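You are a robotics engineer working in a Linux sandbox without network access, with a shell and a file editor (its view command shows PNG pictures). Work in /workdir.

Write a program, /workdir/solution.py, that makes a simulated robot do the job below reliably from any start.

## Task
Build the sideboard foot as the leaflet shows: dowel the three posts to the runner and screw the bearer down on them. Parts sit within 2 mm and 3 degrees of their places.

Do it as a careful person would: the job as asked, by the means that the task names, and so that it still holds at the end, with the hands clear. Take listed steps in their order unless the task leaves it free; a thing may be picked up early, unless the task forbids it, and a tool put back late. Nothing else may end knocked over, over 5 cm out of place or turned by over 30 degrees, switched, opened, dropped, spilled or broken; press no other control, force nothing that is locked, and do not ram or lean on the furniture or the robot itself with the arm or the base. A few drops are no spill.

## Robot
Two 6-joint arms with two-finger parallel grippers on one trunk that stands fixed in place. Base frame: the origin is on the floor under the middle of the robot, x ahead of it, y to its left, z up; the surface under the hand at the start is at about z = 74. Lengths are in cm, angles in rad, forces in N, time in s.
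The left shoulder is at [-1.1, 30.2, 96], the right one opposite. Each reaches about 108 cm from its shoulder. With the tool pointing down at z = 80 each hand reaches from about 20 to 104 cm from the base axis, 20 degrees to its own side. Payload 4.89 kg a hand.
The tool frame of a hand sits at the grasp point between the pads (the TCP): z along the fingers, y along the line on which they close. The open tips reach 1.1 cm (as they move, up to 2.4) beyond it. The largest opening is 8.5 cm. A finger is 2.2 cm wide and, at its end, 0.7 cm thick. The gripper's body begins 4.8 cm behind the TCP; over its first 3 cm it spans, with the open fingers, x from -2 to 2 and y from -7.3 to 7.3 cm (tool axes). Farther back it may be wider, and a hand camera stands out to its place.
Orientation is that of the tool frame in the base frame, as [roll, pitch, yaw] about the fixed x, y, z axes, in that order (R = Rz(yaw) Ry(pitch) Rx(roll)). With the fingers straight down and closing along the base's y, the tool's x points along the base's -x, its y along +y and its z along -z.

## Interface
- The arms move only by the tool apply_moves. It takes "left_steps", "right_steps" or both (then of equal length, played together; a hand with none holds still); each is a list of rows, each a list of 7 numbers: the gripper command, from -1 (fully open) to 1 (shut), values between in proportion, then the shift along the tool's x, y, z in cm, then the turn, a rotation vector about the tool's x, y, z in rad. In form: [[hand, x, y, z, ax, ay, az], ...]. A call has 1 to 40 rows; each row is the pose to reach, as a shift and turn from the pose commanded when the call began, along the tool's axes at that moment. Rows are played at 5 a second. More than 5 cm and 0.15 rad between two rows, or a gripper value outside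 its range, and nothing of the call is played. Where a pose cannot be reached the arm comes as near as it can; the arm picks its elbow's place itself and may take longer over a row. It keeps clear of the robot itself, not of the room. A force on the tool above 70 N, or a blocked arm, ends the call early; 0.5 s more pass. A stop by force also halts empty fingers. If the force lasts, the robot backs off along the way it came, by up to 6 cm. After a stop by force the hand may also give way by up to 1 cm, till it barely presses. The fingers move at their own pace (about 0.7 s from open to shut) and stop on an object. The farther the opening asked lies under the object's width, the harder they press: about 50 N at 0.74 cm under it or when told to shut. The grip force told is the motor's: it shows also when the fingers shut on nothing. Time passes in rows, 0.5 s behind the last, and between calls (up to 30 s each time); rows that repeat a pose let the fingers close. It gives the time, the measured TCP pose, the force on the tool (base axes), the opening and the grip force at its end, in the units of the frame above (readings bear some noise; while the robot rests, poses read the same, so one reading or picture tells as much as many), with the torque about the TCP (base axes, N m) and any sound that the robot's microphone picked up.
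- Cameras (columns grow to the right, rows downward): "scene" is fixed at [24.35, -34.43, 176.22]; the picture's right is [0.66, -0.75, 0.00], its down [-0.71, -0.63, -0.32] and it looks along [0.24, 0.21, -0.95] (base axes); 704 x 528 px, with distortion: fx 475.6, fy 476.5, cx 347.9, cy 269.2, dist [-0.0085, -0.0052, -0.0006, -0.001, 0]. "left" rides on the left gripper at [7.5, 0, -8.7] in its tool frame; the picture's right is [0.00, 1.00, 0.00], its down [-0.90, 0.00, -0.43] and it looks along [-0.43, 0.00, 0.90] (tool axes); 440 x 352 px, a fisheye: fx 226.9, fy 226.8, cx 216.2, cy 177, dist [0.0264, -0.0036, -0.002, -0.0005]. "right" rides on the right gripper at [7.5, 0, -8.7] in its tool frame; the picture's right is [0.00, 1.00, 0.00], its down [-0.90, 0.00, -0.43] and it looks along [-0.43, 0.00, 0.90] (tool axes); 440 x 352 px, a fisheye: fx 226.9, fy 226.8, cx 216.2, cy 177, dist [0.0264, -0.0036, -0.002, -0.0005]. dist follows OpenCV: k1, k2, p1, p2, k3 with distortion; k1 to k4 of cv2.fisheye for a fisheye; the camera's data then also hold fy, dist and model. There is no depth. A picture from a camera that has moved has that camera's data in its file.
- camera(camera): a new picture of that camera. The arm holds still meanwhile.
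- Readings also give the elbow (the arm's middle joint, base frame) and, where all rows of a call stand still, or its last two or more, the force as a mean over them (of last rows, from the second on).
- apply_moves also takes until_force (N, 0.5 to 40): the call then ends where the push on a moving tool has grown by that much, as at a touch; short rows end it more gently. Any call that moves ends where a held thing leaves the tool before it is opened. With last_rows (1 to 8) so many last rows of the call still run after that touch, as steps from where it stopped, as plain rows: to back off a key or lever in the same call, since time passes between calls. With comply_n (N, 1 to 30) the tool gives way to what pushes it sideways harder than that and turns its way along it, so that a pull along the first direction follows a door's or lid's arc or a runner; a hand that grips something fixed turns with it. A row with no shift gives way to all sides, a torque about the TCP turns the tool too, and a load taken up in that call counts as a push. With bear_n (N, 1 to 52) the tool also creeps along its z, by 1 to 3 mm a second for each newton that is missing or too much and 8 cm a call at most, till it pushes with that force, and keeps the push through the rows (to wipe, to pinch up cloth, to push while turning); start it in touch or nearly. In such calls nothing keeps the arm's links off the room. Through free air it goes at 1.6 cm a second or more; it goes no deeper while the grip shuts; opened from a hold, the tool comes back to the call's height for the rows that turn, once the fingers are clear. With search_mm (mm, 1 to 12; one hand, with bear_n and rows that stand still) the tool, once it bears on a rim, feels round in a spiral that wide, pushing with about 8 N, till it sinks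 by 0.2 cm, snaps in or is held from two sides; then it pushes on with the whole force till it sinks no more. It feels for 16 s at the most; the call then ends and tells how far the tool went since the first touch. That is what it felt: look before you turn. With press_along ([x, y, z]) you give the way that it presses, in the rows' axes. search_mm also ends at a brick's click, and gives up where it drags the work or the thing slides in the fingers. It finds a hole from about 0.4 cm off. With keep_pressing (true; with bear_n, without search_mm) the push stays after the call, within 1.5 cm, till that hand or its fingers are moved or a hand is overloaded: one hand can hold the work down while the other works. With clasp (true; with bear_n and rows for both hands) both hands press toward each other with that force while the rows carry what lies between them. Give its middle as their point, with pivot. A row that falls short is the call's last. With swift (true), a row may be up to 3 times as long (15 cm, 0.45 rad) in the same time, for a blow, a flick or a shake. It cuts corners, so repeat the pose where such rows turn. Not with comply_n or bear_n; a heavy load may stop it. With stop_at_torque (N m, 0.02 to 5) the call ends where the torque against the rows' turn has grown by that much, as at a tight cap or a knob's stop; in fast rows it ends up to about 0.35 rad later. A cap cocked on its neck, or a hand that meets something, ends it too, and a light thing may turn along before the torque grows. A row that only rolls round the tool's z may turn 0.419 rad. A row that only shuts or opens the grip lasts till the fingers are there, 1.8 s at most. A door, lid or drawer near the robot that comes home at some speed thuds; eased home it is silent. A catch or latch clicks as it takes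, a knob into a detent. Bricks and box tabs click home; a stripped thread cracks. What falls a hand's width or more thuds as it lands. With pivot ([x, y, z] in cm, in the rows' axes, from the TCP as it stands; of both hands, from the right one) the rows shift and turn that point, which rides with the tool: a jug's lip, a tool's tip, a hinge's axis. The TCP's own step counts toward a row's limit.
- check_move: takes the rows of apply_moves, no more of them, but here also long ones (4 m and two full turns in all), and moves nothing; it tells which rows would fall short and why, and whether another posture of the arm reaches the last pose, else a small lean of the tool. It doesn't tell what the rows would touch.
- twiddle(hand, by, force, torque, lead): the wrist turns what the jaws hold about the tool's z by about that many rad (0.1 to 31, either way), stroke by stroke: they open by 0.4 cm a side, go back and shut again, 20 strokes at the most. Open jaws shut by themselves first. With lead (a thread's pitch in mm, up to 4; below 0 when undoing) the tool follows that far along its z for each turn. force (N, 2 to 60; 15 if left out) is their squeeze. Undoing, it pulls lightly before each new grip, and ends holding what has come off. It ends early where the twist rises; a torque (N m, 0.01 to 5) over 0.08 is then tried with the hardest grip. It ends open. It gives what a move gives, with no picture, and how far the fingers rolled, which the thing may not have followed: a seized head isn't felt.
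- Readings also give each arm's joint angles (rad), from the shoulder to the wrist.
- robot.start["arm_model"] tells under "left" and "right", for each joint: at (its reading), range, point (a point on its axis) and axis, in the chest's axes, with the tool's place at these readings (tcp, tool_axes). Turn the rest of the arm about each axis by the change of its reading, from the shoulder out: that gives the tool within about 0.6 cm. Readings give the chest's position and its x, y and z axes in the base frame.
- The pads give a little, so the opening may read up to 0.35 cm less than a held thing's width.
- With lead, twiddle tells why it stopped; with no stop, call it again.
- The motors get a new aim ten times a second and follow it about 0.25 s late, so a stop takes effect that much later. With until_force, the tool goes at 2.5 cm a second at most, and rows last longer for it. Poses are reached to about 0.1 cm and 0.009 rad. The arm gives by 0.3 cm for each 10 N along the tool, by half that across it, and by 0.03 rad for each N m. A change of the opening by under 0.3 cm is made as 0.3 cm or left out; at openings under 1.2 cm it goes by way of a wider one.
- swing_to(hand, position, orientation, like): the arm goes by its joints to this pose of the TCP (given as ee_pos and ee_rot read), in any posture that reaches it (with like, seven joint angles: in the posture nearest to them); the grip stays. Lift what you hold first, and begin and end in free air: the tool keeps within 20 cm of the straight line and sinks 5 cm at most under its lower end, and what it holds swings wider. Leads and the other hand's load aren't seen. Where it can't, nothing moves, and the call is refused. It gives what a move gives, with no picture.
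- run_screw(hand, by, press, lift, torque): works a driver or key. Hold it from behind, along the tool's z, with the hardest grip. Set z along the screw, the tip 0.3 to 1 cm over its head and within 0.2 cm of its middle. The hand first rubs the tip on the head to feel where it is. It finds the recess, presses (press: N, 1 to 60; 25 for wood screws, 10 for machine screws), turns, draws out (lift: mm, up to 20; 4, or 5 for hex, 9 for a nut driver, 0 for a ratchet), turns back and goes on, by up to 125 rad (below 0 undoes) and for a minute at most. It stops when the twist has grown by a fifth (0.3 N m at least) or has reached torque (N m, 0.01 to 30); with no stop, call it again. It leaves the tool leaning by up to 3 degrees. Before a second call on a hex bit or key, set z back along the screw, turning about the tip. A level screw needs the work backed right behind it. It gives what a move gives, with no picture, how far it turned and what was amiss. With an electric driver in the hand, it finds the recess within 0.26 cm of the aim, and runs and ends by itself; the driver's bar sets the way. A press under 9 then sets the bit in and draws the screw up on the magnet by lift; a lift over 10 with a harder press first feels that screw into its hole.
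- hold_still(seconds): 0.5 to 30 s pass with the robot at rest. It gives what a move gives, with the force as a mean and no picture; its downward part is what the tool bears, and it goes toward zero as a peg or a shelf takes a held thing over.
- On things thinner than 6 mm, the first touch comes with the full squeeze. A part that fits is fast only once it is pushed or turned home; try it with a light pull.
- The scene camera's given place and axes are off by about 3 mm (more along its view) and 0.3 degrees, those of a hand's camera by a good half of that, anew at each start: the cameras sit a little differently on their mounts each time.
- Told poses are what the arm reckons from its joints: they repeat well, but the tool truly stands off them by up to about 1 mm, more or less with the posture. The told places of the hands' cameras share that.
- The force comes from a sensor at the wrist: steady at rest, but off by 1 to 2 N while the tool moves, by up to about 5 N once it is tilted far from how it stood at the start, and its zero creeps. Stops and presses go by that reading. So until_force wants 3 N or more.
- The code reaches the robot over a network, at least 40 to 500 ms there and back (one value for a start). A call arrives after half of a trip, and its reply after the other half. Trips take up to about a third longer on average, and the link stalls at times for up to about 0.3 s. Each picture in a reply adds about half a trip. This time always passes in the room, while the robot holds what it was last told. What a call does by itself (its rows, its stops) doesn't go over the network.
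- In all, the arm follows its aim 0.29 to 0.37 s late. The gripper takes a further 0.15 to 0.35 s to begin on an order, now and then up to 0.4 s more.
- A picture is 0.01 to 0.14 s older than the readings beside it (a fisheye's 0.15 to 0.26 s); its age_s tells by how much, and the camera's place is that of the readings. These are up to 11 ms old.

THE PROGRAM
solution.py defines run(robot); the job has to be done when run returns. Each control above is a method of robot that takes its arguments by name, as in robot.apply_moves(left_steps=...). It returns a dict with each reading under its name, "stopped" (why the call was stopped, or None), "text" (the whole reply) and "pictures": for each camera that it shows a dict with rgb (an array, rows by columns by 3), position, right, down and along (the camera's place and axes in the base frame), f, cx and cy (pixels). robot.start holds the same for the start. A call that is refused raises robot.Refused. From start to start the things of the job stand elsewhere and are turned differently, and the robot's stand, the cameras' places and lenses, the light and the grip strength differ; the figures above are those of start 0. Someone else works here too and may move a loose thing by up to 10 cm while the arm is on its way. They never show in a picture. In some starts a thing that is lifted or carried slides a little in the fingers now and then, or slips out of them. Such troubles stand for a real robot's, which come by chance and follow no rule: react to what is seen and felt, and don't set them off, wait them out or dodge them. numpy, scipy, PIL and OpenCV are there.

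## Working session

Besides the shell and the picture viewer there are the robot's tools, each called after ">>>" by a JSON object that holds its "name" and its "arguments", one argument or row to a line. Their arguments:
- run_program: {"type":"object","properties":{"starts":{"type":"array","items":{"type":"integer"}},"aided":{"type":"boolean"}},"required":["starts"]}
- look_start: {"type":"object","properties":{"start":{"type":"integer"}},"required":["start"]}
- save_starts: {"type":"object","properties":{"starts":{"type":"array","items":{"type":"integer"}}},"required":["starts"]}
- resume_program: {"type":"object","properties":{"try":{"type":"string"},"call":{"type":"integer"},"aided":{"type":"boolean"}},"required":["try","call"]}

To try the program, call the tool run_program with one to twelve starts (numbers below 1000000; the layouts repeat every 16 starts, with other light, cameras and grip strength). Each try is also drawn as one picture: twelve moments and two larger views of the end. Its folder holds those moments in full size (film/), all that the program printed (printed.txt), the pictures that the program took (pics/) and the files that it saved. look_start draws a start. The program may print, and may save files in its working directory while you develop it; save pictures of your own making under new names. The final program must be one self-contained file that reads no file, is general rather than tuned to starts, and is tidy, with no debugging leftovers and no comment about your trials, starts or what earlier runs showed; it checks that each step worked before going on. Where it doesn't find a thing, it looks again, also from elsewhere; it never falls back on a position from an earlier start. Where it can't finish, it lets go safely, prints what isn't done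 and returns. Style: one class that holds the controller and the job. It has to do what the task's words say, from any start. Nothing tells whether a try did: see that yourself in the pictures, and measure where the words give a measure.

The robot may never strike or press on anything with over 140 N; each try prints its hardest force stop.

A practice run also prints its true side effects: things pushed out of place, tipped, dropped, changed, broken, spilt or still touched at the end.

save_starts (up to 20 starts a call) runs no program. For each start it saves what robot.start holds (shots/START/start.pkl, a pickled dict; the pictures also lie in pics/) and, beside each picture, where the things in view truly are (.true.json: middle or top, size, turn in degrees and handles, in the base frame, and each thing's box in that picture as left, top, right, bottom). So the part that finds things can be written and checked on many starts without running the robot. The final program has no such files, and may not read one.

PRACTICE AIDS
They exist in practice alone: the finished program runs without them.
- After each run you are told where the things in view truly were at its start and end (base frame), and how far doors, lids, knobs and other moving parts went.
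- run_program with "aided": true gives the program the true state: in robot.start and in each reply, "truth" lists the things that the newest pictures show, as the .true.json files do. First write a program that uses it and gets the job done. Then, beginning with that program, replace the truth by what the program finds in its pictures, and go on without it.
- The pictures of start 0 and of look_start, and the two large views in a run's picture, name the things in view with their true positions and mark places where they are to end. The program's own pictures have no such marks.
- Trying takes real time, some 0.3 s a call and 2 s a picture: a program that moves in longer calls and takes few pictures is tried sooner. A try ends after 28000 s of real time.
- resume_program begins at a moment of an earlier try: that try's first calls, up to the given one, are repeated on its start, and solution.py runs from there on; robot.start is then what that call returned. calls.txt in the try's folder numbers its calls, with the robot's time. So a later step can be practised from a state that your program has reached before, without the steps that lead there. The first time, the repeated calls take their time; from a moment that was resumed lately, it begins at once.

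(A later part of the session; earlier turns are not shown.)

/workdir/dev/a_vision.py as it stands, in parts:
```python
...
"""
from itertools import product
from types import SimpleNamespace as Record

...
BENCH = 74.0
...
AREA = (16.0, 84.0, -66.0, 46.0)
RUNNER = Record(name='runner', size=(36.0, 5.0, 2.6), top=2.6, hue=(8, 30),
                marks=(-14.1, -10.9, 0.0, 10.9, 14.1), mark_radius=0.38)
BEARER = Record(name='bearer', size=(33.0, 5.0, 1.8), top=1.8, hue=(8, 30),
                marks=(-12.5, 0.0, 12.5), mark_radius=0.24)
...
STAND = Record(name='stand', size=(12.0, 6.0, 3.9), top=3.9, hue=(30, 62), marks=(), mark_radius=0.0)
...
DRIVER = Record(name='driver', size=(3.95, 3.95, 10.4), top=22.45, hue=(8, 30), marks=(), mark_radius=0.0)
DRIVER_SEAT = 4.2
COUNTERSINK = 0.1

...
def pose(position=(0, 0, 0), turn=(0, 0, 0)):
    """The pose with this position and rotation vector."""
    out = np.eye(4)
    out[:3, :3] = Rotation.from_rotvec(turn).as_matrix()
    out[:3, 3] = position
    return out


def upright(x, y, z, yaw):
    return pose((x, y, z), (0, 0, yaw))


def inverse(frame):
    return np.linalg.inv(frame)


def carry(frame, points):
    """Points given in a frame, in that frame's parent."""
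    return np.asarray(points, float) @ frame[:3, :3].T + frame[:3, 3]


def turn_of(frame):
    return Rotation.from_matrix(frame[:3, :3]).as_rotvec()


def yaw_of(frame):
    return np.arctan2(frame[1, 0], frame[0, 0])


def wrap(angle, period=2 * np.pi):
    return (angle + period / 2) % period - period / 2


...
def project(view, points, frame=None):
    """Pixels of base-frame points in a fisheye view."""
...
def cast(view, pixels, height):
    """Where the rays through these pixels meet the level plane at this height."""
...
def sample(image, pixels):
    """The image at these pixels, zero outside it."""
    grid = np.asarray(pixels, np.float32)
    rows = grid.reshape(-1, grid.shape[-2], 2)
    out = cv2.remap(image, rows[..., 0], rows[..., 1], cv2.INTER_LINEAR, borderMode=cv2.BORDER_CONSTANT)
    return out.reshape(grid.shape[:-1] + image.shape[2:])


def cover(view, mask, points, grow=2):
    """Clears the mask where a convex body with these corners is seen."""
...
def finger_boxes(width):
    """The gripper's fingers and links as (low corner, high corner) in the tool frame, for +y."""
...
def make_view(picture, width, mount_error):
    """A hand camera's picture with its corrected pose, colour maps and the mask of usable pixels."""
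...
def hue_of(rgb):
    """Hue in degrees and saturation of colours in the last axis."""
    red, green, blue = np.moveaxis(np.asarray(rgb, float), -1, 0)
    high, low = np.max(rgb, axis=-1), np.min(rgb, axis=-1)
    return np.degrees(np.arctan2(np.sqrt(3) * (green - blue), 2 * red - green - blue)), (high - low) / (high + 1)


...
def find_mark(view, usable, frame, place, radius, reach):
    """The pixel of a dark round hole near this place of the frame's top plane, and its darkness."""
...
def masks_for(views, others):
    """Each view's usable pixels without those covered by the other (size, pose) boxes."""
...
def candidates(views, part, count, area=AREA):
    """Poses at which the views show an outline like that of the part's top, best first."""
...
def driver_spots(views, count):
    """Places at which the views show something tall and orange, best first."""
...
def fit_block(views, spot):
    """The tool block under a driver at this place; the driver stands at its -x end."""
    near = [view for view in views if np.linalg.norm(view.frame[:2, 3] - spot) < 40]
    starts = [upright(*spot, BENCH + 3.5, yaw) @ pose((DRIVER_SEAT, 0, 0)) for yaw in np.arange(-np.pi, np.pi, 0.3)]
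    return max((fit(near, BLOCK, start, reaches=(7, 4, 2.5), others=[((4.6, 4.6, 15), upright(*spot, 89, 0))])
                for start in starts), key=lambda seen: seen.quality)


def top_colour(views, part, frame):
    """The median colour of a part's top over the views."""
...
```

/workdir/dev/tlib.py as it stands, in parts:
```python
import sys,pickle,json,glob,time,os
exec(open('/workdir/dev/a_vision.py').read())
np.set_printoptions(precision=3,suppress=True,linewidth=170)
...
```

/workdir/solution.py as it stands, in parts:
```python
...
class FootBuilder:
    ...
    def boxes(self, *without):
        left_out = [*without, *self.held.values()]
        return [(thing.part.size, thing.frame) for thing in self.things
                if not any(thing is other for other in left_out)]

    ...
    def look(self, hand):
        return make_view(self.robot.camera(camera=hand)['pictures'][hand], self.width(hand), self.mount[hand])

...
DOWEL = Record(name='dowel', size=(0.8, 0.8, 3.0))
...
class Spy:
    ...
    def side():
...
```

```bash
cd /workdir && cp dev/b_job.py dev/b_job_old.py && cat > dev/b_job.py <<'EOF'


# ---------------------------------------------------------------------------------------- the job

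HANDS = ('left', 'right')
OPEN = 8.5
FLIP = np.diag([-1.0, 1.0, -1.0, 1.0])
QUARTERS = (0, np.pi / 2, np.pi, -np.pi / 2)
SURVEY = (((54, 2, 108), (40, -40, 106)), ((68, 20, 108), (64, -36, 108)), ((40, 26, 106), (40, -12, 106)))
PARKING = {'left': (42, 34, 104), 'right': (38, -44, 106)}
SLOTS = tuple(product((-4.5, -1.5, 1.5, 4.5), (-1.5, 1.5)))
STATIONS = (('left', WIDE, -12.5, (-14.1, -10.9)), ('middle', NARROW, 0.0, (0.0,)), ('right', WIDE, 12.5, (10.9, 14.1)))
RUNNER_TOP = BENCH + 2.6
DOWEL_TOP = RUNNER_TOP + 1.4
POST_TOP = RUNNER_TOP + 6.0
BEARER_TOP = POST_TOP + 1.8
SCREW_HEAD = BENCH + 4.75
SCREW_HANG = 4.1
BIT_REACH = 18.97


class Trouble(Exception):
    """A step cannot be finished."""


class Slipped(Trouble):
    """A thing has left the fingers."""


def pointing_down(point, yaw=0.0):
    """The tool pose with the fingers straight down; at yaw 0 the camera is on the robot's side."""
    return upright(*point, yaw) @ FLIP


def heading(tool):
    return np.arctan2(-tool[0, 1], tool[1, 1])


def raised(frame, height):
    return pose((0, 0, height)) @ frame


def at_height(frame, z):
    return raised(frame, z - frame[2, 3])


def between(start, goal, stride):
    """Poses along the straight way from start to goal, close enough for rows."""
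    shift, turn = goal[:3, 3] - start[:3, 3], turn_of(inverse(start) @ goal)
    count = int(max(1, np.ceil(np.linalg.norm(shift) / stride), np.ceil(np.linalg.norm(turn) / 0.13)))
    return [pose(share * shift) @ start @ pose(turn=share * turn) for share in np.arange(1, count + 1) / count]


def lattice(low, high):
    """Points spread over a box."""
    return np.array(list(product(*[np.linspace(a, b, int((b - a) / 2) + 2) for a, b in zip(low, high)])))


def hand_points(width):
    """Points all over the gripper, its camera and the wrist, in the tool frame."""
    fingers = np.vstack([lattice(*box) for box in finger_boxes(width)])
    return np.vstack([fingers, fingers * (1, -1, 1), lattice((4, -2, -12), (9.5, 2, -8)),
                      lattice((-4, -4, -26), (4, 4, -9))])


def gap(points, boxes):
    """The least distance from the points to the (size, pose) boxes."""
    outside = [np.abs(carry(inverse(frame), points)) - np.divide(size, 2) for size, frame in boxes]
    return min((np.linalg.norm(np.maximum(each, 0), axis=-1).min() for each in outside), default=np.inf)


class Thing:
    """Something on the bench: its kind, its pose, what rides on it and, when held, its pose in the hand."""

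    def __init__(self, part, frame):
        self.part, self.frame, self.riders, self.in_hand, self.width = part, frame, [], None, None

    def put(self, frame):
        for rider in self.riders:
            rider.put(frame @ inverse(self.frame) @ rider.frame)
        self.frame = frame

    def top(self):
        return self.frame[2, 3] + self.part.size[2] / 2

    def spot(self, x, y, z):
        """The upright pose over a place of this thing, at a height over the floor."""
        return at_height(self.frame @ pose((x, y, 0)), z)


class FootBuilder:
    """The controller of both arms and the job that they do."""

    def __init__(self, robot):
        self.robot = robot
        self.reading = robot.start
        self.aim = {hand: self.tool(hand) for hand in HANDS}
        self.opening = dict.fromkeys(HANDS, OPEN)
        self.mount = {hand: np.eye(4) for hand in HANDS}
        self.held = dict.fromkeys(HANDS)
        self.things, self.posts = [], []
        self.runner = self.bearer = self.block = self.stand = self.driver = None

    # ------------------------------------------------------------------------------------ moving

    def tool(self, hand):
        return pose(self.reading[f'{hand}_ee_pos'],
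                    Rotation.from_euler('xyz', self.reading[f'{hand}_ee_rot']).as_rotvec())

    def height(self, hand):
        return self.reading[f'{hand}_ee_pos'][2]

    def width(self, hand):
        return self.reading[f'{hand}_width']

    def push(self, hand):
        return self.reading[f'{hand}_ft_force'][2]

    def rows(self, hand, way):
        grip = 1 - 2 * self.opening[hand] / OPEN
        steps = [inverse(self.aim[hand]) @ goal for goal in way]
        return [[grip, *step[:3, 3].tolist(), *turn_of(step).tolist()] for step in steps]

    def play(self, ways, **options):
        """Leads the hands through their lists of poses; tells why a call was stopped, or None."""
        length = max(map(len, ways.values()))
        for first in range(0, length, 22):
            stretch = {hand: [way[min(k, len(way) - 1)] for k in range(first, min(first + 22, length))]
                       for hand, way in ways.items()}
            self.reading = self.robot.apply_moves(**{f'{hand}_steps': self.rows(hand, way)
                                                     for hand, way in stretch.items()}, **options)
            for hand, way in stretch.items():
                went = np.linalg.norm(way[-1][:3, 3] - self.aim[hand][:3, 3]) > 1
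                off = np.abs(way[-1][:3, 3] - self.tool(hand)[:3, 3]).max()
                astray = self.reading['stopped'] or 'bear_n' in options or (went and off > 0.13 and self.push(hand) < 5)
                self.aim[hand] = self.tool(hand) if astray else way[-1]
            self.check_loads()
            if self.reading['stopped']:
                return self.reading['stopped']
        return None

    def check_loads(self):
        for hand, load in self.held.items():
            if load and self.width(hand) < load.width - 0.4:
                raise Slipped(f'the {load.part.name} has slipped out of the {hand} hand')

    def way(self, hand, goals, stride=4.0, rest=0):
        poses = [self.aim[hand]]
        for goal in goals:
            poses += between(poses[-1], goal, stride)
        return poses[1:] + poses[-1:] * rest

    def move(self, hand, *goals, stride=4.0, rest=0, **options):
        return self.play({hand: self.way(hand, goals, stride, rest)}, **options)

    def lift(self, hand, height, stride=2.0, rest=0):
        self.move(hand, raised(self.aim[hand], height), stride=stride, rest=rest)

    def lower(self, hand, z, force, stride=0.25):
        """Goes straight down to this height, or until the push has grown by this force; True at a touch."""
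        return bool(self.move(hand, at_height(self.aim[hand], z), stride=stride, until_force=force))

    def jaws(self, hand, opening):
        self.opening[hand] = opening
        self.play({hand: [self.aim[hand]] * 3})
        return self.width(hand)

    def settle(self, hand, goal, reach=0.0):
        """Brings the point at this reach along the tool to its goal as closely as the arm can."""
        point = (0, 0, reach)
        for _ in range(4):
            shift = carry(goal, point) - carry(self.tool(hand), point)
            turn = turn_of(goal @ inverse(self.tool(hand)))
            if np.abs(shift[:2]).max() < 0.055 and np.abs(turn).max() < 0.009:
                break
            turned = pose(turn=turn * (np.abs(turn) > 0.005)) @ self.aim[hand]
            turned[:3, 3] += carry(self.aim[hand], point) - carry(turned, point) + shift * (0.8, 0.8, 0)
            self.move(hand, turned, rest=1)

    def standing(self, *without):
        return [thing for thing in self.things if thing not in without and thing not in self.held.values()]

    def room(self, hand, tools, *without):
        """How near the hand and its load come to the things on the bench at these poses."""
        points = hand_points(self.opening[hand])
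        load = self.held[hand]
        if load:
            size = np.array(load.part.size)
            points = np.vstack([points, carry(load.in_hand, lattice(-size / 2, size / 2))])
            if load is self.driver:
                points = np.vstack([points, carry(load.in_hand, lattice((0, 0, -21), (0, 0, 0)))])
        return gap(np.vstack([carry(tool, points) for tool in tools]),
                   [(thing.part.size, thing.frame) for thing in self.standing(*without)])

    def travel(self, hand, goal, rest=2):
        """Goes up, across at the lowest clear height, and down to the goal."""
        start = self.aim[hand]
        middle = pointing_down((start[:3, 3] + goal[:3, 3]) / 2, (heading(start) + heading(goal)) / 2)
        needed = min(2.0, self.room(hand, [start]), self.room(hand, [goal])) - 0.2
        for z in np.arange(max(start[2, 3], goal[2, 3]), 130, 2.0):
            first, second, third = (at_height(each, z) for each in (start, middle, goal))
            if self.room(hand, between(first, second, 2) + between(second, third, 2)) > needed:
                break
        stops = [first] * bool(z > start[2, 3] + 0.1) + [second, third] + [goal] * bool(z > goal[2, 3] + 0.1)
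        self.move(hand, *stops, rest=rest)
        if np.linalg.norm(self.tool(hand)[:3, 3] - goal[:3, 3]) > 1:
            raise Trouble(f'the {hand} hand does not get to {goal[:3, 3].round()}')

    def park(self, hand):
        if np.linalg.norm(self.aim[hand][:3, 3] - PARKING[hand]) > 1:
            self.travel(hand, pointing_down(PARKING[hand]), rest=0)

    def grasp(self, hand, frame, turns, *without):
        """The tool pose at a frame, turned against it by one of these angles so that the hand has room."""
        yaws = sorted((wrap(yaw_of(frame) + turn) for turn in turns), key=abs)
        tools = [pointing_down(frame[:3, 3], yaw) for yaw in yaws if abs(yaw) < 2.2]
        return max(tools, key=lambda tool: min(2.0, self.room(hand, [tool, raised(tool, 7)], *without)))

    def close_on(self, hand, grasp, width):
        """Goes down to a grasp and shuts the fingers; backs off again unless they hold something this wide."""
        opening = self.opening[hand]
        self.travel(hand, raised(grasp, 3.5), rest=1)
        if not self.lower(hand, grasp[2, 3], 8, 0.5):
            self.settle(hand, grasp, 1.0)
            if -0.35 < self.jaws(hand, 0) - width < 0.3:
                return True
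            self.jaws(hand, opening)
        self.move(hand, raised(grasp, 7), stride=2)
        return False

    def hold(self, hand, thing, in_hand):
        thing.in_hand, thing.width, self.held[hand] = in_hand, self.width(hand), thing

    def let_go(self, hand, opening):
        thing, self.held[hand] = self.held[hand], None
        self.jaws(hand, opening)
        return thing

    def press(self, hand, top, force):
        """Presses with the shut fingers till what is under them is down at this height; True if it is."""
        self.jaws(hand, 0)
        self.lower(hand, top + 2.0, 6, 0.3)
        for _ in range(6):
            if self.push(hand) > force - 4 or self.height(hand) < top + 1.9:
                break
            self.lift(hand, -0.036 * (force - self.push(hand)), stride=0.4, rest=1)
        reached = self.height(hand) - 2.3
        self.move(hand, at_height(self.aim[hand], reached + 6), stride=2)
        return abs(reached - top - 0.03) < 0.17

    # ------------------------------------------------------------------------------------ looking

    def look(self, hand):
        return make_view(self.robot.camera(camera=hand)['pictures'][hand], self.width(hand), self.mount[hand])

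    def view_from(self, hand, goal):
        self.travel(hand, goal)
        return self.look(hand)

    def loads(self, *without):
        return [(load.part.size, self.tool(hand) @ load.in_hand)
                for hand, load in self.held.items() if load and load not in without]

    def fit_thing(self, thing, views, **options):
        """Fits a known thing in views that other things may partly cover."""
        covers = [(other.part.size, other.frame) for other in self.standing(thing) if other.top() > thing.top() + 0.1]
        return fit(views, thing.part, thing.frame, others=covers + self.loads(thing), **options)

    def search(self, views, parts, count, area=AREA):
        """The things of these kinds that the views show, best first."""
        found = []
        for part in parts:
            for start in candidates(views, part, count, area):
                seen = fit(views, part, start, reaches=(5, 4, 2.5, 2))
                hue = hue_of(top_colour(views, part, seen.frame))[0]
                if seen.quality > 0.35 and (not part.hue or part.hue[0] < hue < part.hue[1]):
                    found.append(seen)
        return sorted(found, key=lambda seen: -seen.quality)

    def stands_free(self, part, frame, *without):
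        inside = carry(frame, lattice(*np.outer((-0.4, 0.4), part.size)))
        return gap(inside, [(thing.part.size, thing.frame) for thing in self.standing(*without)]) > 0

    def adopt(self, found):
        """Takes the first of the found things that stands clear of the known ones, if there is one."""
        for seen in found:
            if self.stands_free(seen.part, seen.frame):
                self.things.append(Thing(seen.part, seen.frame))
                return self.things[-1]
        return None

    def watch(self, thing, hand, viewpoint, good=0.7, **options):
        """Measures a thing from a viewpoint that depends on its place, and follows it if it has been moved."""
        for _ in range(4):
            view = self.view_from(hand, viewpoint())
            seen = self.fit_thing(thing, [view], **options)
            if seen.quality < good:
                self.find_again(thing, hand)
                continue
            shift = np.linalg.norm(seen.frame[:2, 3] - thing.frame[:2, 3])
            thing.put(seen.frame)
            if shift < 0.7:
                return view
        raise Trouble(f'the {thing.part.name} cannot be made out')

    def find_again(self, thing, hand):
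        """Searches round the place where a thing was."""
        x, y = thing.frame[:2, 3]
        views = []
        for ahead, aside in ((4, -11), (14, 0), (4, 11), (-4, 0)):
            z = 118 if self.held[hand] is self.driver else 102
            views.append(self.view_from(hand, pointing_down((np.clip(x + ahead, 34, 76), y + aside, z))))
            views[-1].usable = masks_for(views[-1:], self.loads())[0]
        reach = 16 + thing.part.size[0] / 2
        before, fits = thing.frame, []
        for start in candidates(views, thing.part, 6, (x - reach, x + reach, y - reach, y + reach)):
            thing.put(upright(*start[:3, 3], yaw_of(before) + wrap(yaw_of(start) - yaw_of(before), np.pi)))
            seen = self.fit_thing(thing, views, reaches=(6, 4, 2.5, 2))
            if np.linalg.norm(seen.frame[:2, 3] - (x, y)) < 16 and self.stands_free(thing.part, seen.frame, thing, *thing.riders):
                fits.append(seen)
        thing.put(max(fits, key=lambda seen: seen.quality).frame if fits else before)

    def measure_load(self, hand, slack):
        """Takes a picture and corrects the held part's pose in the hand."""
        load, view = self.held[hand], self.look(hand)
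        seen = fit([view], load.part, self.tool(hand) @ load.in_hand, slack, reaches=(4, 4, 2.5, 2, 2))
        load.in_hand = inverse(self.tool(hand)) @ seen.frame
        return view

    # ------------------------------------------------------------------------------------ finding

    def survey(self):
        """Looks over the bench, from new places each time, till all parts and tools are found."""
        self.play({hand: self.way(hand, [at_height(self.aim[hand], 108)]) for hand in HANDS})
        for shift in ((0, 0, 0), (5, -6, -2), (-4, 6, 2), (4, 4, 4)):
            views = []
            for places in SURVEY:
                self.play({hand: self.way(hand, [pointing_down(np.add(place, shift))], rest=2)
                           for hand, place in zip(HANDS, places)})
                views += [self.look(hand) for hand in HANDS]
            boards = self.search(views, [RUNNER, BEARER], 3, (16, 72, -40, 20))
            self.runner = self.runner or self.adopt(s for s in boards if s.part is RUNNER and len(s.marks) >= 2)
            self.bearer = self.bearer or self.adopt(s for s in boards if s.part is BEARER and self.runner)
            if not self.block:
                blocks = (fit_block(views, spot) for spot in driver_spots(views, 3))
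                self.block = self.adopt(seen for seen in blocks if seen.quality > 0.45)
            self.stand = self.stand or self.adopt(self.search(views, [STAND], 5, (16, 84, -66, 0)))
            posts = self.search(views, [WIDE, NARROW], 6, (16, 84, -5, 40))
            self.posts += filter(None, [self.adopt(posts) for _ in range(3 - len(self.posts))])
            if self.runner and self.bearer and self.block and self.stand and len(self.posts) == 3:
                self.driver = Thing(DRIVER, self.block.spot(-DRIVER_SEAT, 0, BENCH + DRIVER.top - DRIVER.size[2] / 2))
                self.block.riders = [self.driver, Thing(HAND_DRIVER, self.block.spot(DRIVER_SEAT, 0, 87.3))]
                self.things += self.block.riders
                return views
        raise Trouble('not all parts and tools are found')

    def over_runner(self, x, z, turn=0.0):
        return pointing_down(self.runner.spot(x, 0, z)[:3, 3], yaw_of(self.runner.frame) + np.pi / 2 + turn)

    def calibrate_camera(self, hand):
        for _ in range(3):
            views = [self.watch(self.runner, hand, lambda: self.over_runner(0, 86), 0.5)]
            views += [self.view_from(hand, self.over_runner(-7, 86, turn)) for turn in (1.1, -1.1)]
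            error, frame, misfits = calibrate(views, self.runner.frame)
            if len(misfits) >= 14 and misfits.std() < 0.4:
                self.mount[hand] = error
                return self.runner.put(frame)
        raise Trouble(f'the {hand} camera cannot be calibrated')

    def sort_posts(self, overview):
        """Tells the narrow post from the wide ones."""
        for view in overview:
            view.frame = view.told @ self.mount[view.hand]
        for post in self.posts:
            views = [self.view_from('left', pointing_down([*post.frame[:2, 3], 88]))]
            views += [view for view in overview if np.linalg.norm(view.frame[:2, 3] - post.frame[:2, 3]) < 30]
            best = max((fit(views, part, post.frame @ pose(turn=(0, 0, turn)), reaches=(8, 6, 4, 2.5, 2))
                        for part in (WIDE, NARROW) for turn in (0, np.pi / 2)), key=lambda seen: seen.quality)
            post.part, post.frame = best.part, best.frame
        if [post.part is NARROW for post in self.posts].count(True) != 1:
            raise Trouble('the posts cannot be told apart')

    def sort_slots(self):
        """Tells the stand's dowels from its screws by their colour."""
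        def viewpoint(ahead=-2, aside=2.5):
            return self.grasp('right', self.stand.spot(0, 0, 87), QUARTERS[1::2]) @ pose((ahead, aside, 0))

        views = [self.watch(self.stand, 'right', viewpoint), self.view_from('right', viewpoint(-2, -2.5)),
                 self.view_from('right', viewpoint(-5, 0))]
        self.stand.put(self.fit_thing(self.stand, views).frame)
        greyness = {slot: slot_greyness(views, self.stand.frame, slot) for slot in SLOTS}
        order = sorted(SLOTS, key=greyness.get)
        self.dowel_slots, self.screw_slots = sorted(order[:5]), sorted(order[5:])

    def find_parts(self):
        overview = self.survey()
        self.park('right')
        self.calibrate_camera('left')
        self.sort_posts(overview)
        self.park('left')
        self.calibrate_camera('right')
        self.sort_slots()

    # ------------------------------------------------------------------------------------ dowels

    def take_dowel(self):
        slot = self.dowel_slots.pop(0)
        self.opening['right'] = 2.4

        def grasp():
            return self.grasp('right', self.stand.spot(*slot, 80.6), QUARTERS, self.stand)

        for _ in range(3):
            self.watch(self.stand, 'right', lambda: raised(grasp(), 6) @ pose((-2, 0, 0)))
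            if self.close_on('right', grasp(), DOWEL.size[0]):
                place = upright(*self.stand.spot(*slot, 77.8)[:3, 3], heading(self.tool('right')))
                in_hand = inverse(self.tool('right')) @ place
                in_hand[1, 3] = 0
                self.hold('right', Thing(DOWEL, place), in_hand)
                self.lift('right', 2, stride=0.5)
                return self.lift('right', 2)
        raise Trouble('no dowel comes out of the stand')

    def insert_dowel(self, x):
        def goal():
            tool = self.grasp('right', self.runner.spot(x, 0, RUNNER_TOP + 4.6), np.arange(0, 6, np.pi / 6), self.runner)
            return tool @ pose((-self.held['right'].in_hand[0, 3], 0, 0))

        for _ in range(3):
            self.watch(self.runner, 'right', lambda: at_height(goal(), 85) @ pose((-2, 0, 0)))
            self.travel('right', goal(), rest=1)
            self.settle('right', goal(), 4.3)
            self.lower('right', RUNNER_TOP + 2.8, 15, 0.15)
            if self.height('right') < RUNNER_TOP + 3.9:
                self.let_go('right', 2.4)
                return self.move('right', at_height(self.aim['right'], 82.5), stride=2)
        raise Trouble('the dowel does not go into its hole')

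    def set_dowel(self, x):
        self.park('left')
        self.take_dowel()
        self.insert_dowel(x)
        if not any(self.press('right', DOWEL_TOP, force) for force in (48, 60)):
            raise Trouble('the dowel does not go home')

    # ------------------------------------------------------------------------------------ posts

    def take_post(self, post):
        self.opening['left'] = post.part.size[0] + 2.0

        def grasp():
            return self.grasp('left', raised(post.frame, 1.5), QUARTERS[1::2], post)

        for _ in range(3):
            self.watch(post, 'left', lambda: raised(grasp(), 7))
            if self.close_on('left', grasp(), post.part.size[0]):
                self.hold('left', post, inverse(grasp()) @ post.frame)
                return self.lift('left', 3, stride=1.5, rest=2)
        raise Trouble(f'the {post.part.name} cannot be gripped')

    def insert_post(self, post, x):
        def goal():
            seats = [self.runner.spot(x, 0, DOWEL_TOP + 3.3) @ pose(turn=(0, 0, turn)) for turn in (0, np.pi)]
            return min((seat @ inverse(post.in_hand) for seat in seats), key=lambda tool: abs(heading(tool)))

        for _ in range(3):
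            self.measure_load('left', (0.01, 0.3, 0.5, 0.1, 0, 0))
            self.watch(self.runner, 'left', lambda: self.over_runner(x, 87) @ pose((-5, 0, 0)),
                       marks=[mark for mark in RUNNER.marks if mark > x + 3])
            self.measure_load('left', (0.01, 0.3, 0.5, 0.1, 0, 0))
            self.move('left', raised(goal(), 1), goal(), stride=2, rest=1)
            self.settle('left', goal(), 4.5)
            self.lower('left', goal()[2, 3] - 1.9, 22, 0.15)
            if self.height('left') < goal()[2, 3] - 0.6:
                self.let_go('left', post.part.size[0] + 2.0)
                post.frame = self.runner.spot(x, 0, POST_TOP - 3)
                self.runner.riders.append(post)
                return self.move('left', at_height(self.aim['left'], 87.0), stride=2)
            self.lift('left', 3, rest=2)
        raise Trouble(f'the {post.part.name} does not go onto its dowels')

    def set_post(self, part, x):
        self.park('right')
        post = max((post for post in self.posts if post.part is part and post not in self.runner.riders),
                   key=lambda post: -np.linalg.norm(post.frame[:2, 3] - self.runner.spot(x, 0, 0)[:2, 3]))
        self.take_post(post)
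        self.insert_post(post, x)
        if not any(self.press('left', POST_TOP, force) for force in (64 if part is WIDE else 48, 66)):
            raise Trouble(f'the {part.name} does not go home')

    # ------------------------------------------------------------------------------------ bearer

    def take_bearer(self):
        bearer = self.bearer
        self.opening['left'] = 7.5

        def grasp():
            yaws = [wrap(yaw_of(bearer.frame) + turn) for turn in (0, np.pi)]
            return pointing_down(carry(bearer.frame, (0, 0, 1.5)), max(yaw for yaw in yaws if yaw < 2.4))

        for _ in range(3):
            self.watch(bearer, 'left', lambda: self.grasp('left', raised(bearer.frame, 12), QUARTERS[1::2]) @ pose((-4, 0, 0)), 0.6)
            self.watch(bearer, 'left', lambda: raised(grasp(), 7), 0.6)
            if self.close_on('left', grasp(), BEARER.size[1]):
                self.hold('left', bearer, inverse(grasp()) @ bearer.frame)
                return self.lift('left', 3, stride=1.5, rest=2)
        raise Trouble('the bearer cannot be gripped')

    def lay_bearer(self):
        bearer = self.bearer

        def goal():
            seats = [self.runner.spot(0, 0, BEARER_TOP - 0.9) @ pose(turn=(0, 0, turn)) for turn in (0, np.pi)]
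            return max((seat @ inverse(bearer.in_hand) for seat in seats), key=heading)

        self.measure_load('left', (0.3, 0.1, 0.5, 0, 0.1, 0.01))
        self.watch(self.runner, 'left', lambda: pose(carry(self.runner.spot(0, 0, 0), (0, 7, 4)) - self.runner.spot(0, 0, 0)[:3, 3]) @ goal(), marks=())
        self.measure_load('left', (0.3, 0.1, 0.5, 0, 0.1, 0.01))
        self.travel('left', raised(goal(), 2.5), rest=0)
        self.move('left', raised(goal(), 0.4), stride=1, rest=1)
        self.settle('left', raised(goal(), 0.4))
        self.lower('left', goal()[2, 3] - 0.5, 5, 0.1)
        self.let_go('left', 7.5)
        bearer.frame = self.runner.spot(0, 0, BEARER_TOP - 0.9)
        self.lift('left', 5)

    def set_bearer(self):
        for _ in range(3):
            self.take_bearer()
            self.lay_bearer()
            view = self.watch(self.runner, 'left', lambda: self.over_runner(0, 94) @ pose((-4, 0, 0)), 0.5, marks=())
            self.bearer.put(self.fit_thing(self.bearer, [view]).frame)
            holes = np.outer(BEARER.marks, (1, 0, 0))
            if np.abs(carry(inverse(self.runner.frame) @ self.bearer.frame, holes) - holes)[:, :2].max() < 0.15:
                return self.runner.riders.append(self.bearer)
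        raise Trouble('the bearer does not lie true on the posts')

    # ------------------------------------------------------------------------------------ screws

    def take_driver(self):
        self.park('left')
        driver = self.driver
        self.opening['right'] = 7.0
        for _ in range(3):
            def viewpoint(turn=np.pi / 2):
                return pointing_down([*driver.frame[:2, 3], 101], wrap(yaw_of(self.block.frame) + turn))

            views = [self.watch(self.block, 'right', viewpoint, 0.55), self.view_from('right', viewpoint(np.pi))]
            driver.put(self.fit_thing(driver, views, reaches=(8, 5, 3, 2)).frame)
            if self.close_on('right', pointing_down([*driver.frame[:2, 3], 93.6], wrap(yaw_of(driver.frame) + np.pi)), 4.2):
                self.hold('right', driver, inverse(self.tool('right')) @ driver.frame)
                self.home = inverse(self.block.frame) @ self.tool('right')
                self.block.riders.remove(driver)
                self.lift('right', 8, stride=1, rest=2)
                self.look('right')
                return
        raise Trouble('the driver cannot be gripped')

    def run_driver(self, **options):
        self.reading = self.robot.run_screw(hand='right', **options)
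        self.aim['right'] = self.tool('right')
        self.check_loads()

    def take_screw(self):
        slot = self.screw_slots.pop(0)

        def goal():
            return pointing_down(self.stand.spot(*slot, SCREW_HEAD + BIT_REACH + 0.5)[:3, 3])

        self.watch(self.stand, 'right', lambda: raised(goal(), 5) @ pose((-5, 0, 0)), 0.6)
        self.move('right', raised(goal(), 2), goal(), stride=2, rest=1)
        self.settle('right', goal(), BIT_REACH)
        self.run_driver(by=6, press=5, lift=20)
        self.lift('right', 3, stride=0.5)
        self.lift('right', 3)

    def drive_screw(self, x):
        def goal(point):
            return pointing_down([*point[:2], BEARER_TOP + BIT_REACH + SCREW_HANG + 0.5])

        view = self.watch(self.runner, 'right', lambda: raised(goal(self.bearer.spot(x, 0, 0)[:3, 3]), 2) @ pose((-5, 0, 0)), 0.4, marks=())
        pixel, darkness = find_mark(view, view.usable, self.bearer.frame, np.array([x, 0, 0.8]), BEARER.mark_radius, 1.0)
        if darkness < 0.1:
            raise Trouble('the hole for the screw is not seen')
        above = goal(cast(view, pixel, BEARER_TOP - COUNTERSINK))
        self.move('right', raised(above, 1), above, stride=2, rest=1)
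        self.settle('right', above, BIT_REACH + SCREW_HANG)
        self.look('right')
        self.run_driver(by=125, press=35, lift=15)
        if self.height('right') > BEARER_TOP + BIT_REACH + 0.1:
            raise Trouble('the screw does not go home')
        self.lift('right', 6)

    def set_screw(self, x):
        self.take_screw()
        self.drive_screw(x)

    def side_view(self, turn=0.0):
        return self.over_runner(0, 86, turn) @ pose((6.5, 0, 0)) @ pose(turn=(0, -0.6, 0))

    def side_grip(self, pitch, back):
        z = RUNNER_TOP + 0.35 + 1.1 * np.cos(pitch)
        depth = ((POST_TOP - z) * np.cos(pitch) - 2.25) / np.sin(pitch) - 2.5
        return (self.over_runner(0, z) @ pose((-depth, 0, 0)) @ pose(turn=(0, pitch - np.pi / 2, 0))
                @ pose((0, 0, -2.5 - back)))

    def set_middle_screw(self):
        """The narrow post can spin on its one dowel, so the left hand holds it square meanwhile."""
        self.take_screw()
        self.travel('right', pointing_down([*self.stand.frame[:2, 3], 114]), rest=0)
        self.opening['left'] = 6.5
        self.watch(self.runner, 'left', lambda: self.over_runner(0, 96) @ pose((-2, 0, 0)), 0.5, marks=())
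        pitch = np.radians(38)
        self.move('left', self.over_runner(0, 96) @ pose((6.5, 0, 0)), self.side_view(), self.side_grip(pitch, 5), rest=2)
        self.look('left')
        if self.move('left', self.side_grip(pitch, 0), stride=0.5, until_force=6):
            raise Trouble('the fingers do not get round the narrow post')
        self.settle('left', self.side_grip(pitch, 0), 1.0)
        if abs(self.jaws('left', 0) - NARROW.size[0]) > 0.3:
            raise Trouble('the narrow post is not held square')
        self.drive_screw(0.0)
        self.jaws('left', 6.5)
        self.move('left', self.side_grip(pitch, 5), stride=1)
        self.move('left', self.side_view())

    def return_driver(self):
        def home():
            return self.block.frame @ self.home

        self.watch(self.block, 'right', lambda: raised(home(), 10), 0.6)
        self.move('right', raised(home(), 7), stride=1, rest=1)
        self.settle('right', raised(home(), 7), BIT_REACH)
        self.lower('right', home()[2, 3] - 0.6, 6, 0.3)
        if self.height('right') > home()[2, 3] + 0.4:
            raise Trouble('the driver does not go into its block')
        self.driver.frame = self.tool('right') @ self.driver.in_hand
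        self.let_go('right', 7.0)
        self.lift('right', 9, stride=1.5)

    def check_foot(self):
        self.park('right')
        views = []
        for turn in (0.5, -0.5, 0.0):
            self.move('left', self.side_view(turn), rest=2)
            views.append(self.look('left'))
        self.move('left', self.over_runner(0, 96) @ pose((6.5, 0, 0)))
        self.runner.put(self.fit_thing(self.runner, views, marks=()).frame)
        for post in self.posts:
            seen = self.fit_thing(post, views, slack=(0.3, 0.3, 0, 0, 0, 0.3), reaches=(3, 3, 2, 2), marks=())
            if seen.quality < 0.6 or abs(wrap(yaw_of(seen.frame) - yaw_of(self.runner.frame), np.pi)) > 0.05:
                raise Trouble(f'the {post.part.name} does not stand square')

    # ------------------------------------------------------------------------------------ the whole

    def steps(self):
        steps = [('find the parts', self.find_parts)]
        for name, part, x, holes in STATIONS:
            steps += [(f'set a dowel for the {name} post', partial(self.set_dowel, hole)) for hole in holes]
            steps += [(f'set the {name} post', partial(self.set_post, part, x))]
        return steps + [('lay the bearer on the posts', self.set_bearer), ('take the driver', self.take_driver),
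                        ('drive the right screw', partial(self.set_screw, 12.5)),
                        ('drive the left screw', partial(self.set_screw, -12.5)),
                        ('drive the middle screw', self.set_middle_screw),
                        ('put the driver back', self.return_driver), ('check the foot', self.check_foot)]

    def build(self):
        steps = self.steps()
        try:
            while steps:
                steps[0][1]()
                steps.pop(0)
            for hand in HANDS:
                self.park(hand)
            print('The foot is built.')
        except (Trouble, self.robot.Refused) as trouble:
            print(f'Stopped: {trouble}. Not done: ' + '; '.join(name for name, _ in steps) + '.')


def run(robot):
    FootBuilder(robot).build()
EOF
python3 - <<'EOF'
import re
p='/workdir/dev/a_vision.py'; s=open(p).read()
s=s.replace("from itertools import product\n","from functools import partial\nfrom itertools import product\n")
s=s.replace("DRIVER_SEAT = 4.2\n","HAND_DRIVER = Record(name='hand driver', size=(3.4, 3.4, 13.0))\nDOWEL = Record(name='dowel', size=(0.8, 0.8, 3.0))\nDRIVER_SEAT = 4.2\n")
s+='''

def slot_greyness(views, stand, slot):
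    """How much less yellow than the stand round it the thing in a slot is."""
    ring = np.array([(np.cos(angle), np.sin(angle), 0) for angle in np.arange(0, 6.2, 0.4)])
    spots = carry(stand, np.array([0.22 * ring, 0.8 * ring]) + (*slot, 2.8))
    colours = np.array([sample(view.rgb, project(view, spots)) for view in views])
    yellow = np.median(np.log((colours[..., 1] + 5) / (colours[..., 2] + 5)), axis=2)
    return np.mean(yellow[:, 1] - yellow[:, 0])
'''
open(p,'w').write(s)
p='/workdir/dev/b_job.py'; s=open(p).read()
s=s.replace("""        return make_view(self.robot.camera(camera=hand)['pictures'][hand], self.width(hand), self.mount[hand])""","""        view = make_view(self.robot.camera(camera=hand)['pictures'][hand], self.width(hand), self.mount[hand])
        view.hand = hand
        return view""")
open(p,'w').write(s)
EOF
cat > dev/dbg.py <<'EOF'


import pickle, json, time, inspect, traceback
np.set_printoptions(precision=2, suppress=True, linewidth=200)
LOG = open('log.txt', 'a', buffering=1); say = print
def print(*a, **k): say(*a, **k, file=LOG)
SKIP = ('play', 'move', 'run', 'call', '<listcomp>', '<module>', 'look', 'main', '_run_code', '_run_module_code', 'run_path', '_run_module_as_main', '<genexpr>', '<lambda>', 'build', 'step', 'view_from', 'wrapped', 'lift')
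def who(n=9): return '<'.join(fr.function for fr in inspect.stack(0)[2:n] if fr.function not in SKIP)
class Spy:
    def __init__(s, robot): s.r = robot; s.n = 0; s.start = robot.start; s.Refused = robot.Refused; s.known = {}; s.last = robot.start; s.seen = []; s.b = None
    def __getattr__(s, name):
        f = getattr(s.r, name)
        def call(**kw):
            res = f(**kw); s.n += 1; w = who()
            if name == 'camera':
                h = kw['camera']
                d = dict(res['pictures'][h]); d['who'] = w; d['truth'] = res.get('truth'); d['width'] = s.last[h + '_width'] if h != 'scene' else 0
                d['hand'] = h; d['mount'] = s.b.mount.get(h); d['tools'] = {k: s.b.tool(k) for k in HANDS}; d['held'] = {k: v and (v.part.name, v.in_hand) for k, v in s.b.held.items()}
                pickle.dump(d, open(f'v{s.n:03d}.pkl', 'wb')); s.seen = res.get('truth') or []
                extra = ''
                load = s.b.held.get(h)
                if load and s.seen:
                    T = s.b.tool(h); key = {'driver': 'electric cross screwdriver'}.get(load.part.name, load.part.name)
                    c = [t for t in s.seen if t['name'].endswith(key)]
                    if c:
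                        t = min(c, key=lambda t: np.linalg.norm(np.array(t['centre']) - T[:3, 3]))
                        extra = f"INHAND {load.part.name} {carry(inverse(T), t['centre'])} tilt {t.get('tilt')} model {load.in_hand[:3, 3]}"
                print(f'#{s.n} pic {h[0]} {w}', extra)
                for t in s.seen:
                    if t['name'] in ('foot runner', 'foot bearer', 'screw stand', 'tool block', 'narrow post'):
                        o = s.known.get(t['name']); s.known[t['name']] = t
                        if o and np.linalg.norm(np.subtract(o['centre'], t['centre'])[:2]) > 0.8 and abs(o['centre'][2] - t['centre'][2]) < 0.3 and t['centre'][2] < 78 and not load:
                            print('MOVED', t['name'], o['centre'], o.get('yaw'), '->', t['centre'], t.get('yaw'))
            elif 'left_ee_pos' in res:
                s.last = res
                hs = [h for h in HANDS if h + '_steps' in kw or kw.get('hand') == h] or HANDS
                for h in hs:
                    print(f"#{s.n} t{res['t']:.0f} {h[0]} {w[:44]}", np.array(res[h + '_ee_pos']), 'F', np.array(res[h + '_ft_force']), 'w', res[h + '_width'], 'g', round(res[h + '_grip_force']), re.sub(r'stopped in row \d+ \(\w+ hand\): the force on the tool changed by as much.*', 'TOUCH', res['stopped'] or '')[:200])
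                for l in res['text'].split('\n'):
                    if not l.startswith(('t:', 'left_', 'right_', 'chest', 'stopped', 'stops so far', 'truth', 'left joints allow', 'right joints allow', 'turned')) and l.strip(): print('      |', l[:400])
            return res
        return call
    def show(s, *names):
        for t in s.seen:
            if any(n in t['name'] for n in names): print('      T', t['name'], t['centre'], t.get('yaw'), t.get('tilt'), t.get('foot_top_z'))
import re
SPY = None
_fit, _cal, _grey = fit, calibrate, slot_greyness
def fit(views, part, start, *a, **k):
    s = _fit(views, part, start, *a, **k); w = who(7)
    if not any(x in w for x in ('search', 'fit_block', 'sort_posts')):
        c = [t for t in SPY.seen if part.name in t['name'] and 'shaft' not in t['name']]
        t = c and min(c, key=lambda t: np.linalg.norm(np.array(t['centre']) - s.frame[:3, 3]))
        d = inverse(start) @ s.frame
        print(f'   fit {part.name} q{s.quality:.2f} n{s.sought} m{len(s.marks)} d', d[:3, 3], np.degrees(turn_of(d)).round(1), 'err', t and (s.frame[:3, 3] - t['centre']), w[:30])
    return s
def calibrate(views, start):
    r = _cal(views, start); print('   cal', len(r[2]), round(r[2].std(), 3)); return r
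def slot_greyness(*a):
    g = _grey(*a); print('   grey', a[2], round(g, 2)); return g
def save(b, tag):
    def enc(v):
        if isinstance(v, Thing): return ('T', id(v))
        if isinstance(v, list): return [enc(x) for x in v]
        if isinstance(v, dict): return {k: enc(x) for k, x in v.items()}
        return v
    alls = {id(t): t for t in b.things + [h for h in b.held.values() if h]}
    d = {k: enc(v) for k, v in vars(b).items() if k != 'robot'}
    d['all'] = {i: {k: (v.name if k == 'part' else enc(v)) for k, v in vars(t).items()} for i, t in alls.items()}
    pickle.dump(d, open(f'state_{tag}.pkl', 'wb')); print('STATE', tag, 'call', b.robot.n)
def load(b, path, n=0):
    d = pickle.load(open(path, 'rb')); alls = d.pop('all'); parts = {v.name: v for k, v in globals().items() if isinstance(v, Record) and k.isupper() and hasattr(v, 'name')}
    objs = {i: Thing(None, None) for i in alls}
    def dec(v):
        if isinstance(v, tuple) and len(v) == 2 and isinstance(v[0], str) and v[0] == 'T': return objs[v[1]]
        if isinstance(v, list): return [dec(x) for x in v]
        if isinstance(v, dict): return {k: dec(x) for k, x in v.items()}
        return v
    for i, t in alls.items(): vars(objs[i]).update({k: parts[v] if k == 'part' else dec(v) for k, v in t.items()})
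    vars(b).update({k: dec(v) for k, v in d.items()}); b.reading = {**b.reading, **b.robot.start}; b.robot.last = b.reading; b.robot.n = n
def begin(robot, path=None, n=0, first=0):
    global SPY
    SPY = Spy(robot); b = SPY.b = FootBuilder(SPY)
    if path: load(b, path, n)
    steps = b.steps()
    def wrap_step(i, name, f):
        def step():
            save(b, i); print('STEP', i, name); return f()
        return name, step
    b.steps = lambda: [wrap_step(i, *s) for i, s in enumerate(steps)][first:]
    return b
def finish(b):
    try: b.build()
    except Exception: print('CRASH', traceback.format_exc())
    for h in HANDS: b.robot.camera(camera=h)
    b.robot.camera(camera='scene')
def run(robot): finish(begin(robot))
EOF
cat > dev/mk.sh <<'EOF'
#!/bin/bash
cd /workdir; cat dev/a_vision.py dev/b_job.py dev/dbg.py ${1:+dev/$1.py} > solution.py; python3 -m pyflakes solution.py 2>/dev/null | grep -v "redefinition\|imported but"; python3 -c "import ast;ast.parse(open('/workdir/solution.py').read())"
EOF
chmod +x dev/mk.sh; dev/mk.sh
```

```text
(no output)
```

>>> {"name": "run_program", "arguments": {
  "starts": [112,113,114,115],
  "aided": true
}}

```text
start 112: the program ran to its end; ended at 2 s after 3 calls; force stops 0; side effects: none; picture: runs/020_start112/film.png
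truly, at the start (base frame, cm): foot runner middle [54.1, -9.4, 75.3], turned -82.0 degrees; wide post middle [39.3, 14.7, 77.0], turned -159.0 degrees; narrow post middle [60.5, 13.6, 77.0], turned 122.0 degrees; wide post middle [70.4, 13.9, 77.0], turned -167.0 degrees; foot bearer middle [40.1, -17.4, 74.9], turned -81.0 degrees; wooden dowel middle [45.6, -37.5, 77.8], turned -99.0 degrees; wooden dowel middle [45.2, -40.4, 77.8], turned -99.0 degrees; wood screw middle [44.7, -43.4, 76.6], turned -99.0 degrees; wooden dowel middle [44.1, -46.3, 77.8], turned -99.0 degrees; wood screw middle [48.6, -38.0, 76.6], turned -99.0 degrees; wooden dowel middle [48.1, -40.9, 77.8], turned -99.0 degrees; wooden dowel middle [47.6, -43.9, 77.8], turned -99.0 degrees; wood screw middle [47.2, -46.8, 76.6], turned -99.0 degrees; screw stand middle [46.4, -42.1, 75.9], turned -99.0 degrees; cross screwdriver middle [66.6, -34.5, 84.1], turned -115.0 degrees; electric cross screwdriver middle [70.0, -26.8, 89.9], turned -115.0 degrees
truly, at the end (base frame, cm): foot runner middle [54.1, -9.4, 75.3], turned -82.0 degrees; wide post middle [39.3, 14.7, 77.0], turned -159.0 degrees; narrow post middle [60.5, 13.6, 77.0], turned 122.0 degrees; wide post middle [70.4, 13.9, 77.0], turned -167.0 degrees; foot bearer middle [40.1, -17.4, 74.9], turned -81.0 degrees; wooden dowel middle [45.6, -37.5, 77.8], turned -99.0 degrees; wooden dowel middle [45.2, -40.4, 77.8], turned -99.0 degrees; wood screw middle [44.7, -43.4, 76.6], turned -99.0 degrees; wooden dowel middle [44.1, -46.3, 77.8], turned -99.0 degrees; wood screw middle [48.6, -38.0, 76.6], turned -99.0 degrees; wooden dowel middle [48.1, -40.9, 77.8], turned -99.0 degrees; wooden dowel middle [47.6, -43.9, 77.8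], turned -99.0 degrees; wood screw middle [47.2, -46.8, 76.6], turned -99.0 degrees; screw stand middle [46.4, -42.1, 75.9], turned -99.0 degrees; cross screwdriver middle [66.6, -34.5, 84.1], turned -115.0 degrees; electric cross screwdriver middle [70.0, -26.8, 89.9], turned -115.0 degrees

start 113: the program ran to its end; ended at 0 s after 3 calls; force stops 0; side effects: none; picture: runs/020_start113/film.png
truly, at the start (base frame, cm): foot runner middle [52.6, -7.9, 75.3], turned -74.0 degrees; wide post middle [51.7, 26.5, 77.0], turned 177.0 degrees; narrow post middle [38.1, 18.8, 77.0], turned 166.0 degrees; wide post middle [59.7, 20.8, 77.0], turned -172.0 degrees; foot bearer middle [39.7, -5.2, 74.9], turned -93.0 degrees; wooden dowel middle [34.3, -30.1, 77.8], turned -97.0 degrees; wooden dowel middle [33.9, -33.1, 77.8], turned -97.0 degrees; wood screw middle [33.6, -36.1, 76.6], turned -97.0 degrees; wooden dowel middle [33.2, -39.0, 77.8], turned -97.0 degrees; wood screw middle [37.3, -30.5, 76.6], turned -97.0 degrees; wooden dowel middle [36.9, -33.4, 77.8], turned -97.0 degrees; wooden dowel middle [36.5, -36.4, 77.8], turned -97.0 degrees; wood screw middle [36.2, -39.4, 76.6], turned -97.0 degrees; electric cross screwdriver middle [58.3, -37.5, 89.9], turned -127.0 degrees; cross screwdriver middle [53.3, -44.2, 84.1], turned -127.0 degrees; way bar (green end pushed in: it drives in; red: o middle [57.9, -37.2, 84.8], slid to 0.5 (shut -0.5, open 0.5)
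truly, at the end (base frame, cm): foot runner middle [52.6, -7.9, 75.3], turned -74.0 degrees; wide post middle [51.7, 26.5, 77.0], turned 177.0 degrees; narrow post middle [38.1, 18.8, 77.0], turned 166.0 degrees; wide post middle [59.7, 20.8, 77.0], turned -172.0 degrees; foot bearer middle [39.7, -5.2, 74.9], turned -93.0 degrees; wooden dowel middle [34.3, -30.1, 77.8], turned -97.0 degrees; wooden dowel middle [33.9, -33.1, 77.8], turned -97.0 degrees; wood screw middle [33.6, -36.1, 76.6], turned -97.0 degrees; wooden dowel middle [33.2, -39.0, 77.8], turned -97.0 degrees; wood screw middle [37.3, -30.5, 76.6], turned -97.0 degrees; wooden dowel middle [36.9, -33.4, 77.8], turned -97.0 degrees; wooden dowel middle [36.5, -36.4, 77.8], turned -97.0 degrees; wood screw middle [36.2, -39.4, 76.6], turned -97.0 degrees; electric cross screwdriver middle [58.3, -37.5, 89.9], turned -127.0 degrees; cross screwdriver middle [53.3, -44.2, 84.1], turned -127.0 degrees; way bar (green end pushed in: it drives in; red: o middle [57.9, -37.2, 84.8], slid to 0.5 (shut -0.5, open 0.5)
truly, parts that move: way bar (green end pushed in: it drives in; red: o slides from -5 (shut) to 5 (open) mm: 5 at the start, 5 to 5 on the way, 5 at the end

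start 114: the program ran to its end; ended at 0 s after 3 calls; force stops 0; side effects: none; picture: runs/020_start114/film.png
truly, at the start (base frame, cm): foot runner middle [54.4, -9.3, 75.3], turned -78.0 degrees; wide post middle [42.5, 16.7, 77.0], turned 173.0 degrees; narrow post middle [36.2, 13.7, 77.0], turned 161.0 degrees; wide post middle [57.2, 14.2, 77.0], turned 144.0 degrees; foot bearer middle [41.0, -8.0, 74.9], turned -79.0 degrees; wooden dowel middle [40.4, -34.2, 77.8], turned -126.0 degrees; wooden dowel middle [38.7, -36.7, 77.8], turned -126.0 degrees; wood screw middle [36.9, -39.1, 76.6], turned -126.0 degrees; wooden dowel middle [35.1, -41.5, 77.8], turned -126.0 degrees; wood screw middle [42.9, -36.0, 76.6], turned -126.0 degrees; wooden dowel middle [41.1, -38.4, 77.8], turned -126.0 degrees; wooden dowel middle [39.3, -40.9, 77.8], turned -126.0 degrees; wood screw middle [37.6, -43.3, 76.6], turned -126.0 degrees; cross screwdriver middle [57.4, -43.4, 84.1], turned -124.0 degrees; electric cross screwdriver middle [62.0, -36.4, 89.9], turned -124.0 degrees; way bar (green end pushed in: it drives in; red: o middle [61.6, -36.2, 84.8], slid to 0.5 (shut -0.5, open 0.5)
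truly, at the end (base frame, cm): foot runner middle [54.4, -9.3, 75.3], turned -78.0 degrees; wide post middle [42.5, 16.7, 77.0], turned 173.0 degrees; narrow post middle [36.2, 13.7, 77.0], turned 161.0 degrees; wide post middle [57.2, 14.2, 77.0], turned 144.0 degrees; foot bearer middle [41.0, -8.0, 74.9], turned -79.0 degrees; wooden dowel middle [40.4, -34.2, 77.8], turned -126.0 degrees; wooden dowel middle [38.7, -36.7, 77.8], turned -126.0 degrees; wood screw middle [36.9, -39.1, 76.6], turned -126.0 degrees; wooden dowel middle [35.1, -41.5, 77.8], turned -126.0 degrees; wooden dowel middle [41.1, -38.4, 77.8], turned -126.0 degrees; wooden dowel middle [39.3, -40.9, 77.8], turned -126.0 degrees; wood screw middle [37.6, -43.3, 76.6], turned -126.0 degrees; cross screwdriver middle [57.4, -43.4, 84.1], turned -124.0 degrees; electric cross screwdriver middle [62.0, -36.4, 89.9], turned -124.0 degrees; way bar (green end pushed in: it drives in; red: o middle [61.6, -36.2, 84.8], slid to 0.5 (shut -0.5, open 0.5); screw stand middle [39.0, -38.8, 75.9], turned -126.0 degrees
truly, parts that move: way bar (green end pushed in: it drives in; red: o slides from -5 (shut) to 5 (open) mm: 5 at the start, 5 to 5 on the way, 5 at the end

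start 115: the program ran to its end; ended at 0 s after 3 calls; force stops 0; side effects: none; picture: runs/020_start115/film.png
truly, at the start (base frame, cm): foot runner middle [43.1, -3.6, 75.3], turned -92.0 degrees; wide post middle [33.5, 26.8, 77.0], turned 158.0 degrees; narrow post middle [53.0, 19.1, 77.0], turned 120.0 degrees; wide post middle [52.3, 28.2, 77.0], turned 158.0 degrees; foot bearer middle [31.3, -10.3, 74.9], turned -78.0 degrees; wooden dowel middle [32.3, -31.8, 77.8], turned -72.0 degrees; wooden dowel middle [33.2, -34.7, 77.8], turned -72.0 degrees; wood screw middle [34.2, -37.5, 76.6], turned -72.0 degrees; wooden dowel middle [35.1, -40.4, 77.8], turned -72.0 degrees; wood screw middle [35.1, -30.9, 76.6], turned -72.0 degrees; wooden dowel middle [36.0, -33.7, 77.8], turned -72.0 degrees; wooden dowel middle [37.0, -36.6, 77.8], turned -72.0 degrees; wood screw middle [38.0, -39.4, 76.6], turned -72.0 degrees; electric cross screwdriver middle [48.0, -36.9, 89.9], turned -83.0 degrees; cross screwdriver middle [49.2, -45.2, 84.1], turned -83.0 degrees; way bar (green end pushed in: it drives in; red: o middle [47.5, -36.9, 84.8], slid to 0.5 (shut -0.5, open 0.5)
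truly, at the end (base frame, cm): foot runner middle [43.1, -3.6, 75.3], turned -92.0 degrees; wide post middle [33.5, 26.8, 77.0], turned 158.0 degrees; narrow post middle [53.0, 19.1, 77.0], turned 120.0 degrees; wide post middle [52.3, 28.2, 77.0], turned 158.0 degrees; foot bearer middle [31.3, -10.3, 74.9], turned -78.0 degrees; wooden dowel middle [32.3, -31.8, 77.8], turned -72.0 degrees; wooden dowel middle [33.2, -34.7, 77.8], turned -72.0 degrees; wood screw middle [34.2, -37.5, 76.6], turned -72.0 degrees; wooden dowel middle [35.1, -40.4, 77.8], turned -72.0 degrees; wood screw middle [35.1, -30.9, 76.6], turned -72.0 degrees; wooden dowel middle [36.0, -33.7, 77.8], turned -72.0 degrees; wooden dowel middle [37.0, -36.6, 77.8], turned -72.0 degrees; wood screw middle [38.0, -39.4, 76.6], turned -72.0 degrees; electric cross screwdriver middle [48.0, -36.9, 89.9], turned -83.0 degrees; cross screwdriver middle [49.2, -45.2, 84.1], turned -83.0 degrees; way bar (green end pushed in: it drives in; red: o middle [47.5, -36.9, 84.8], slid to 0.5 (shut -0.5, open 0.5)
truly, parts that move: way bar (green end pushed in: it drives in; red: o slides from -5 (shut) to 5 (open) mm: 5 at the start, 5 to 5 on the way, 5 at the end
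```

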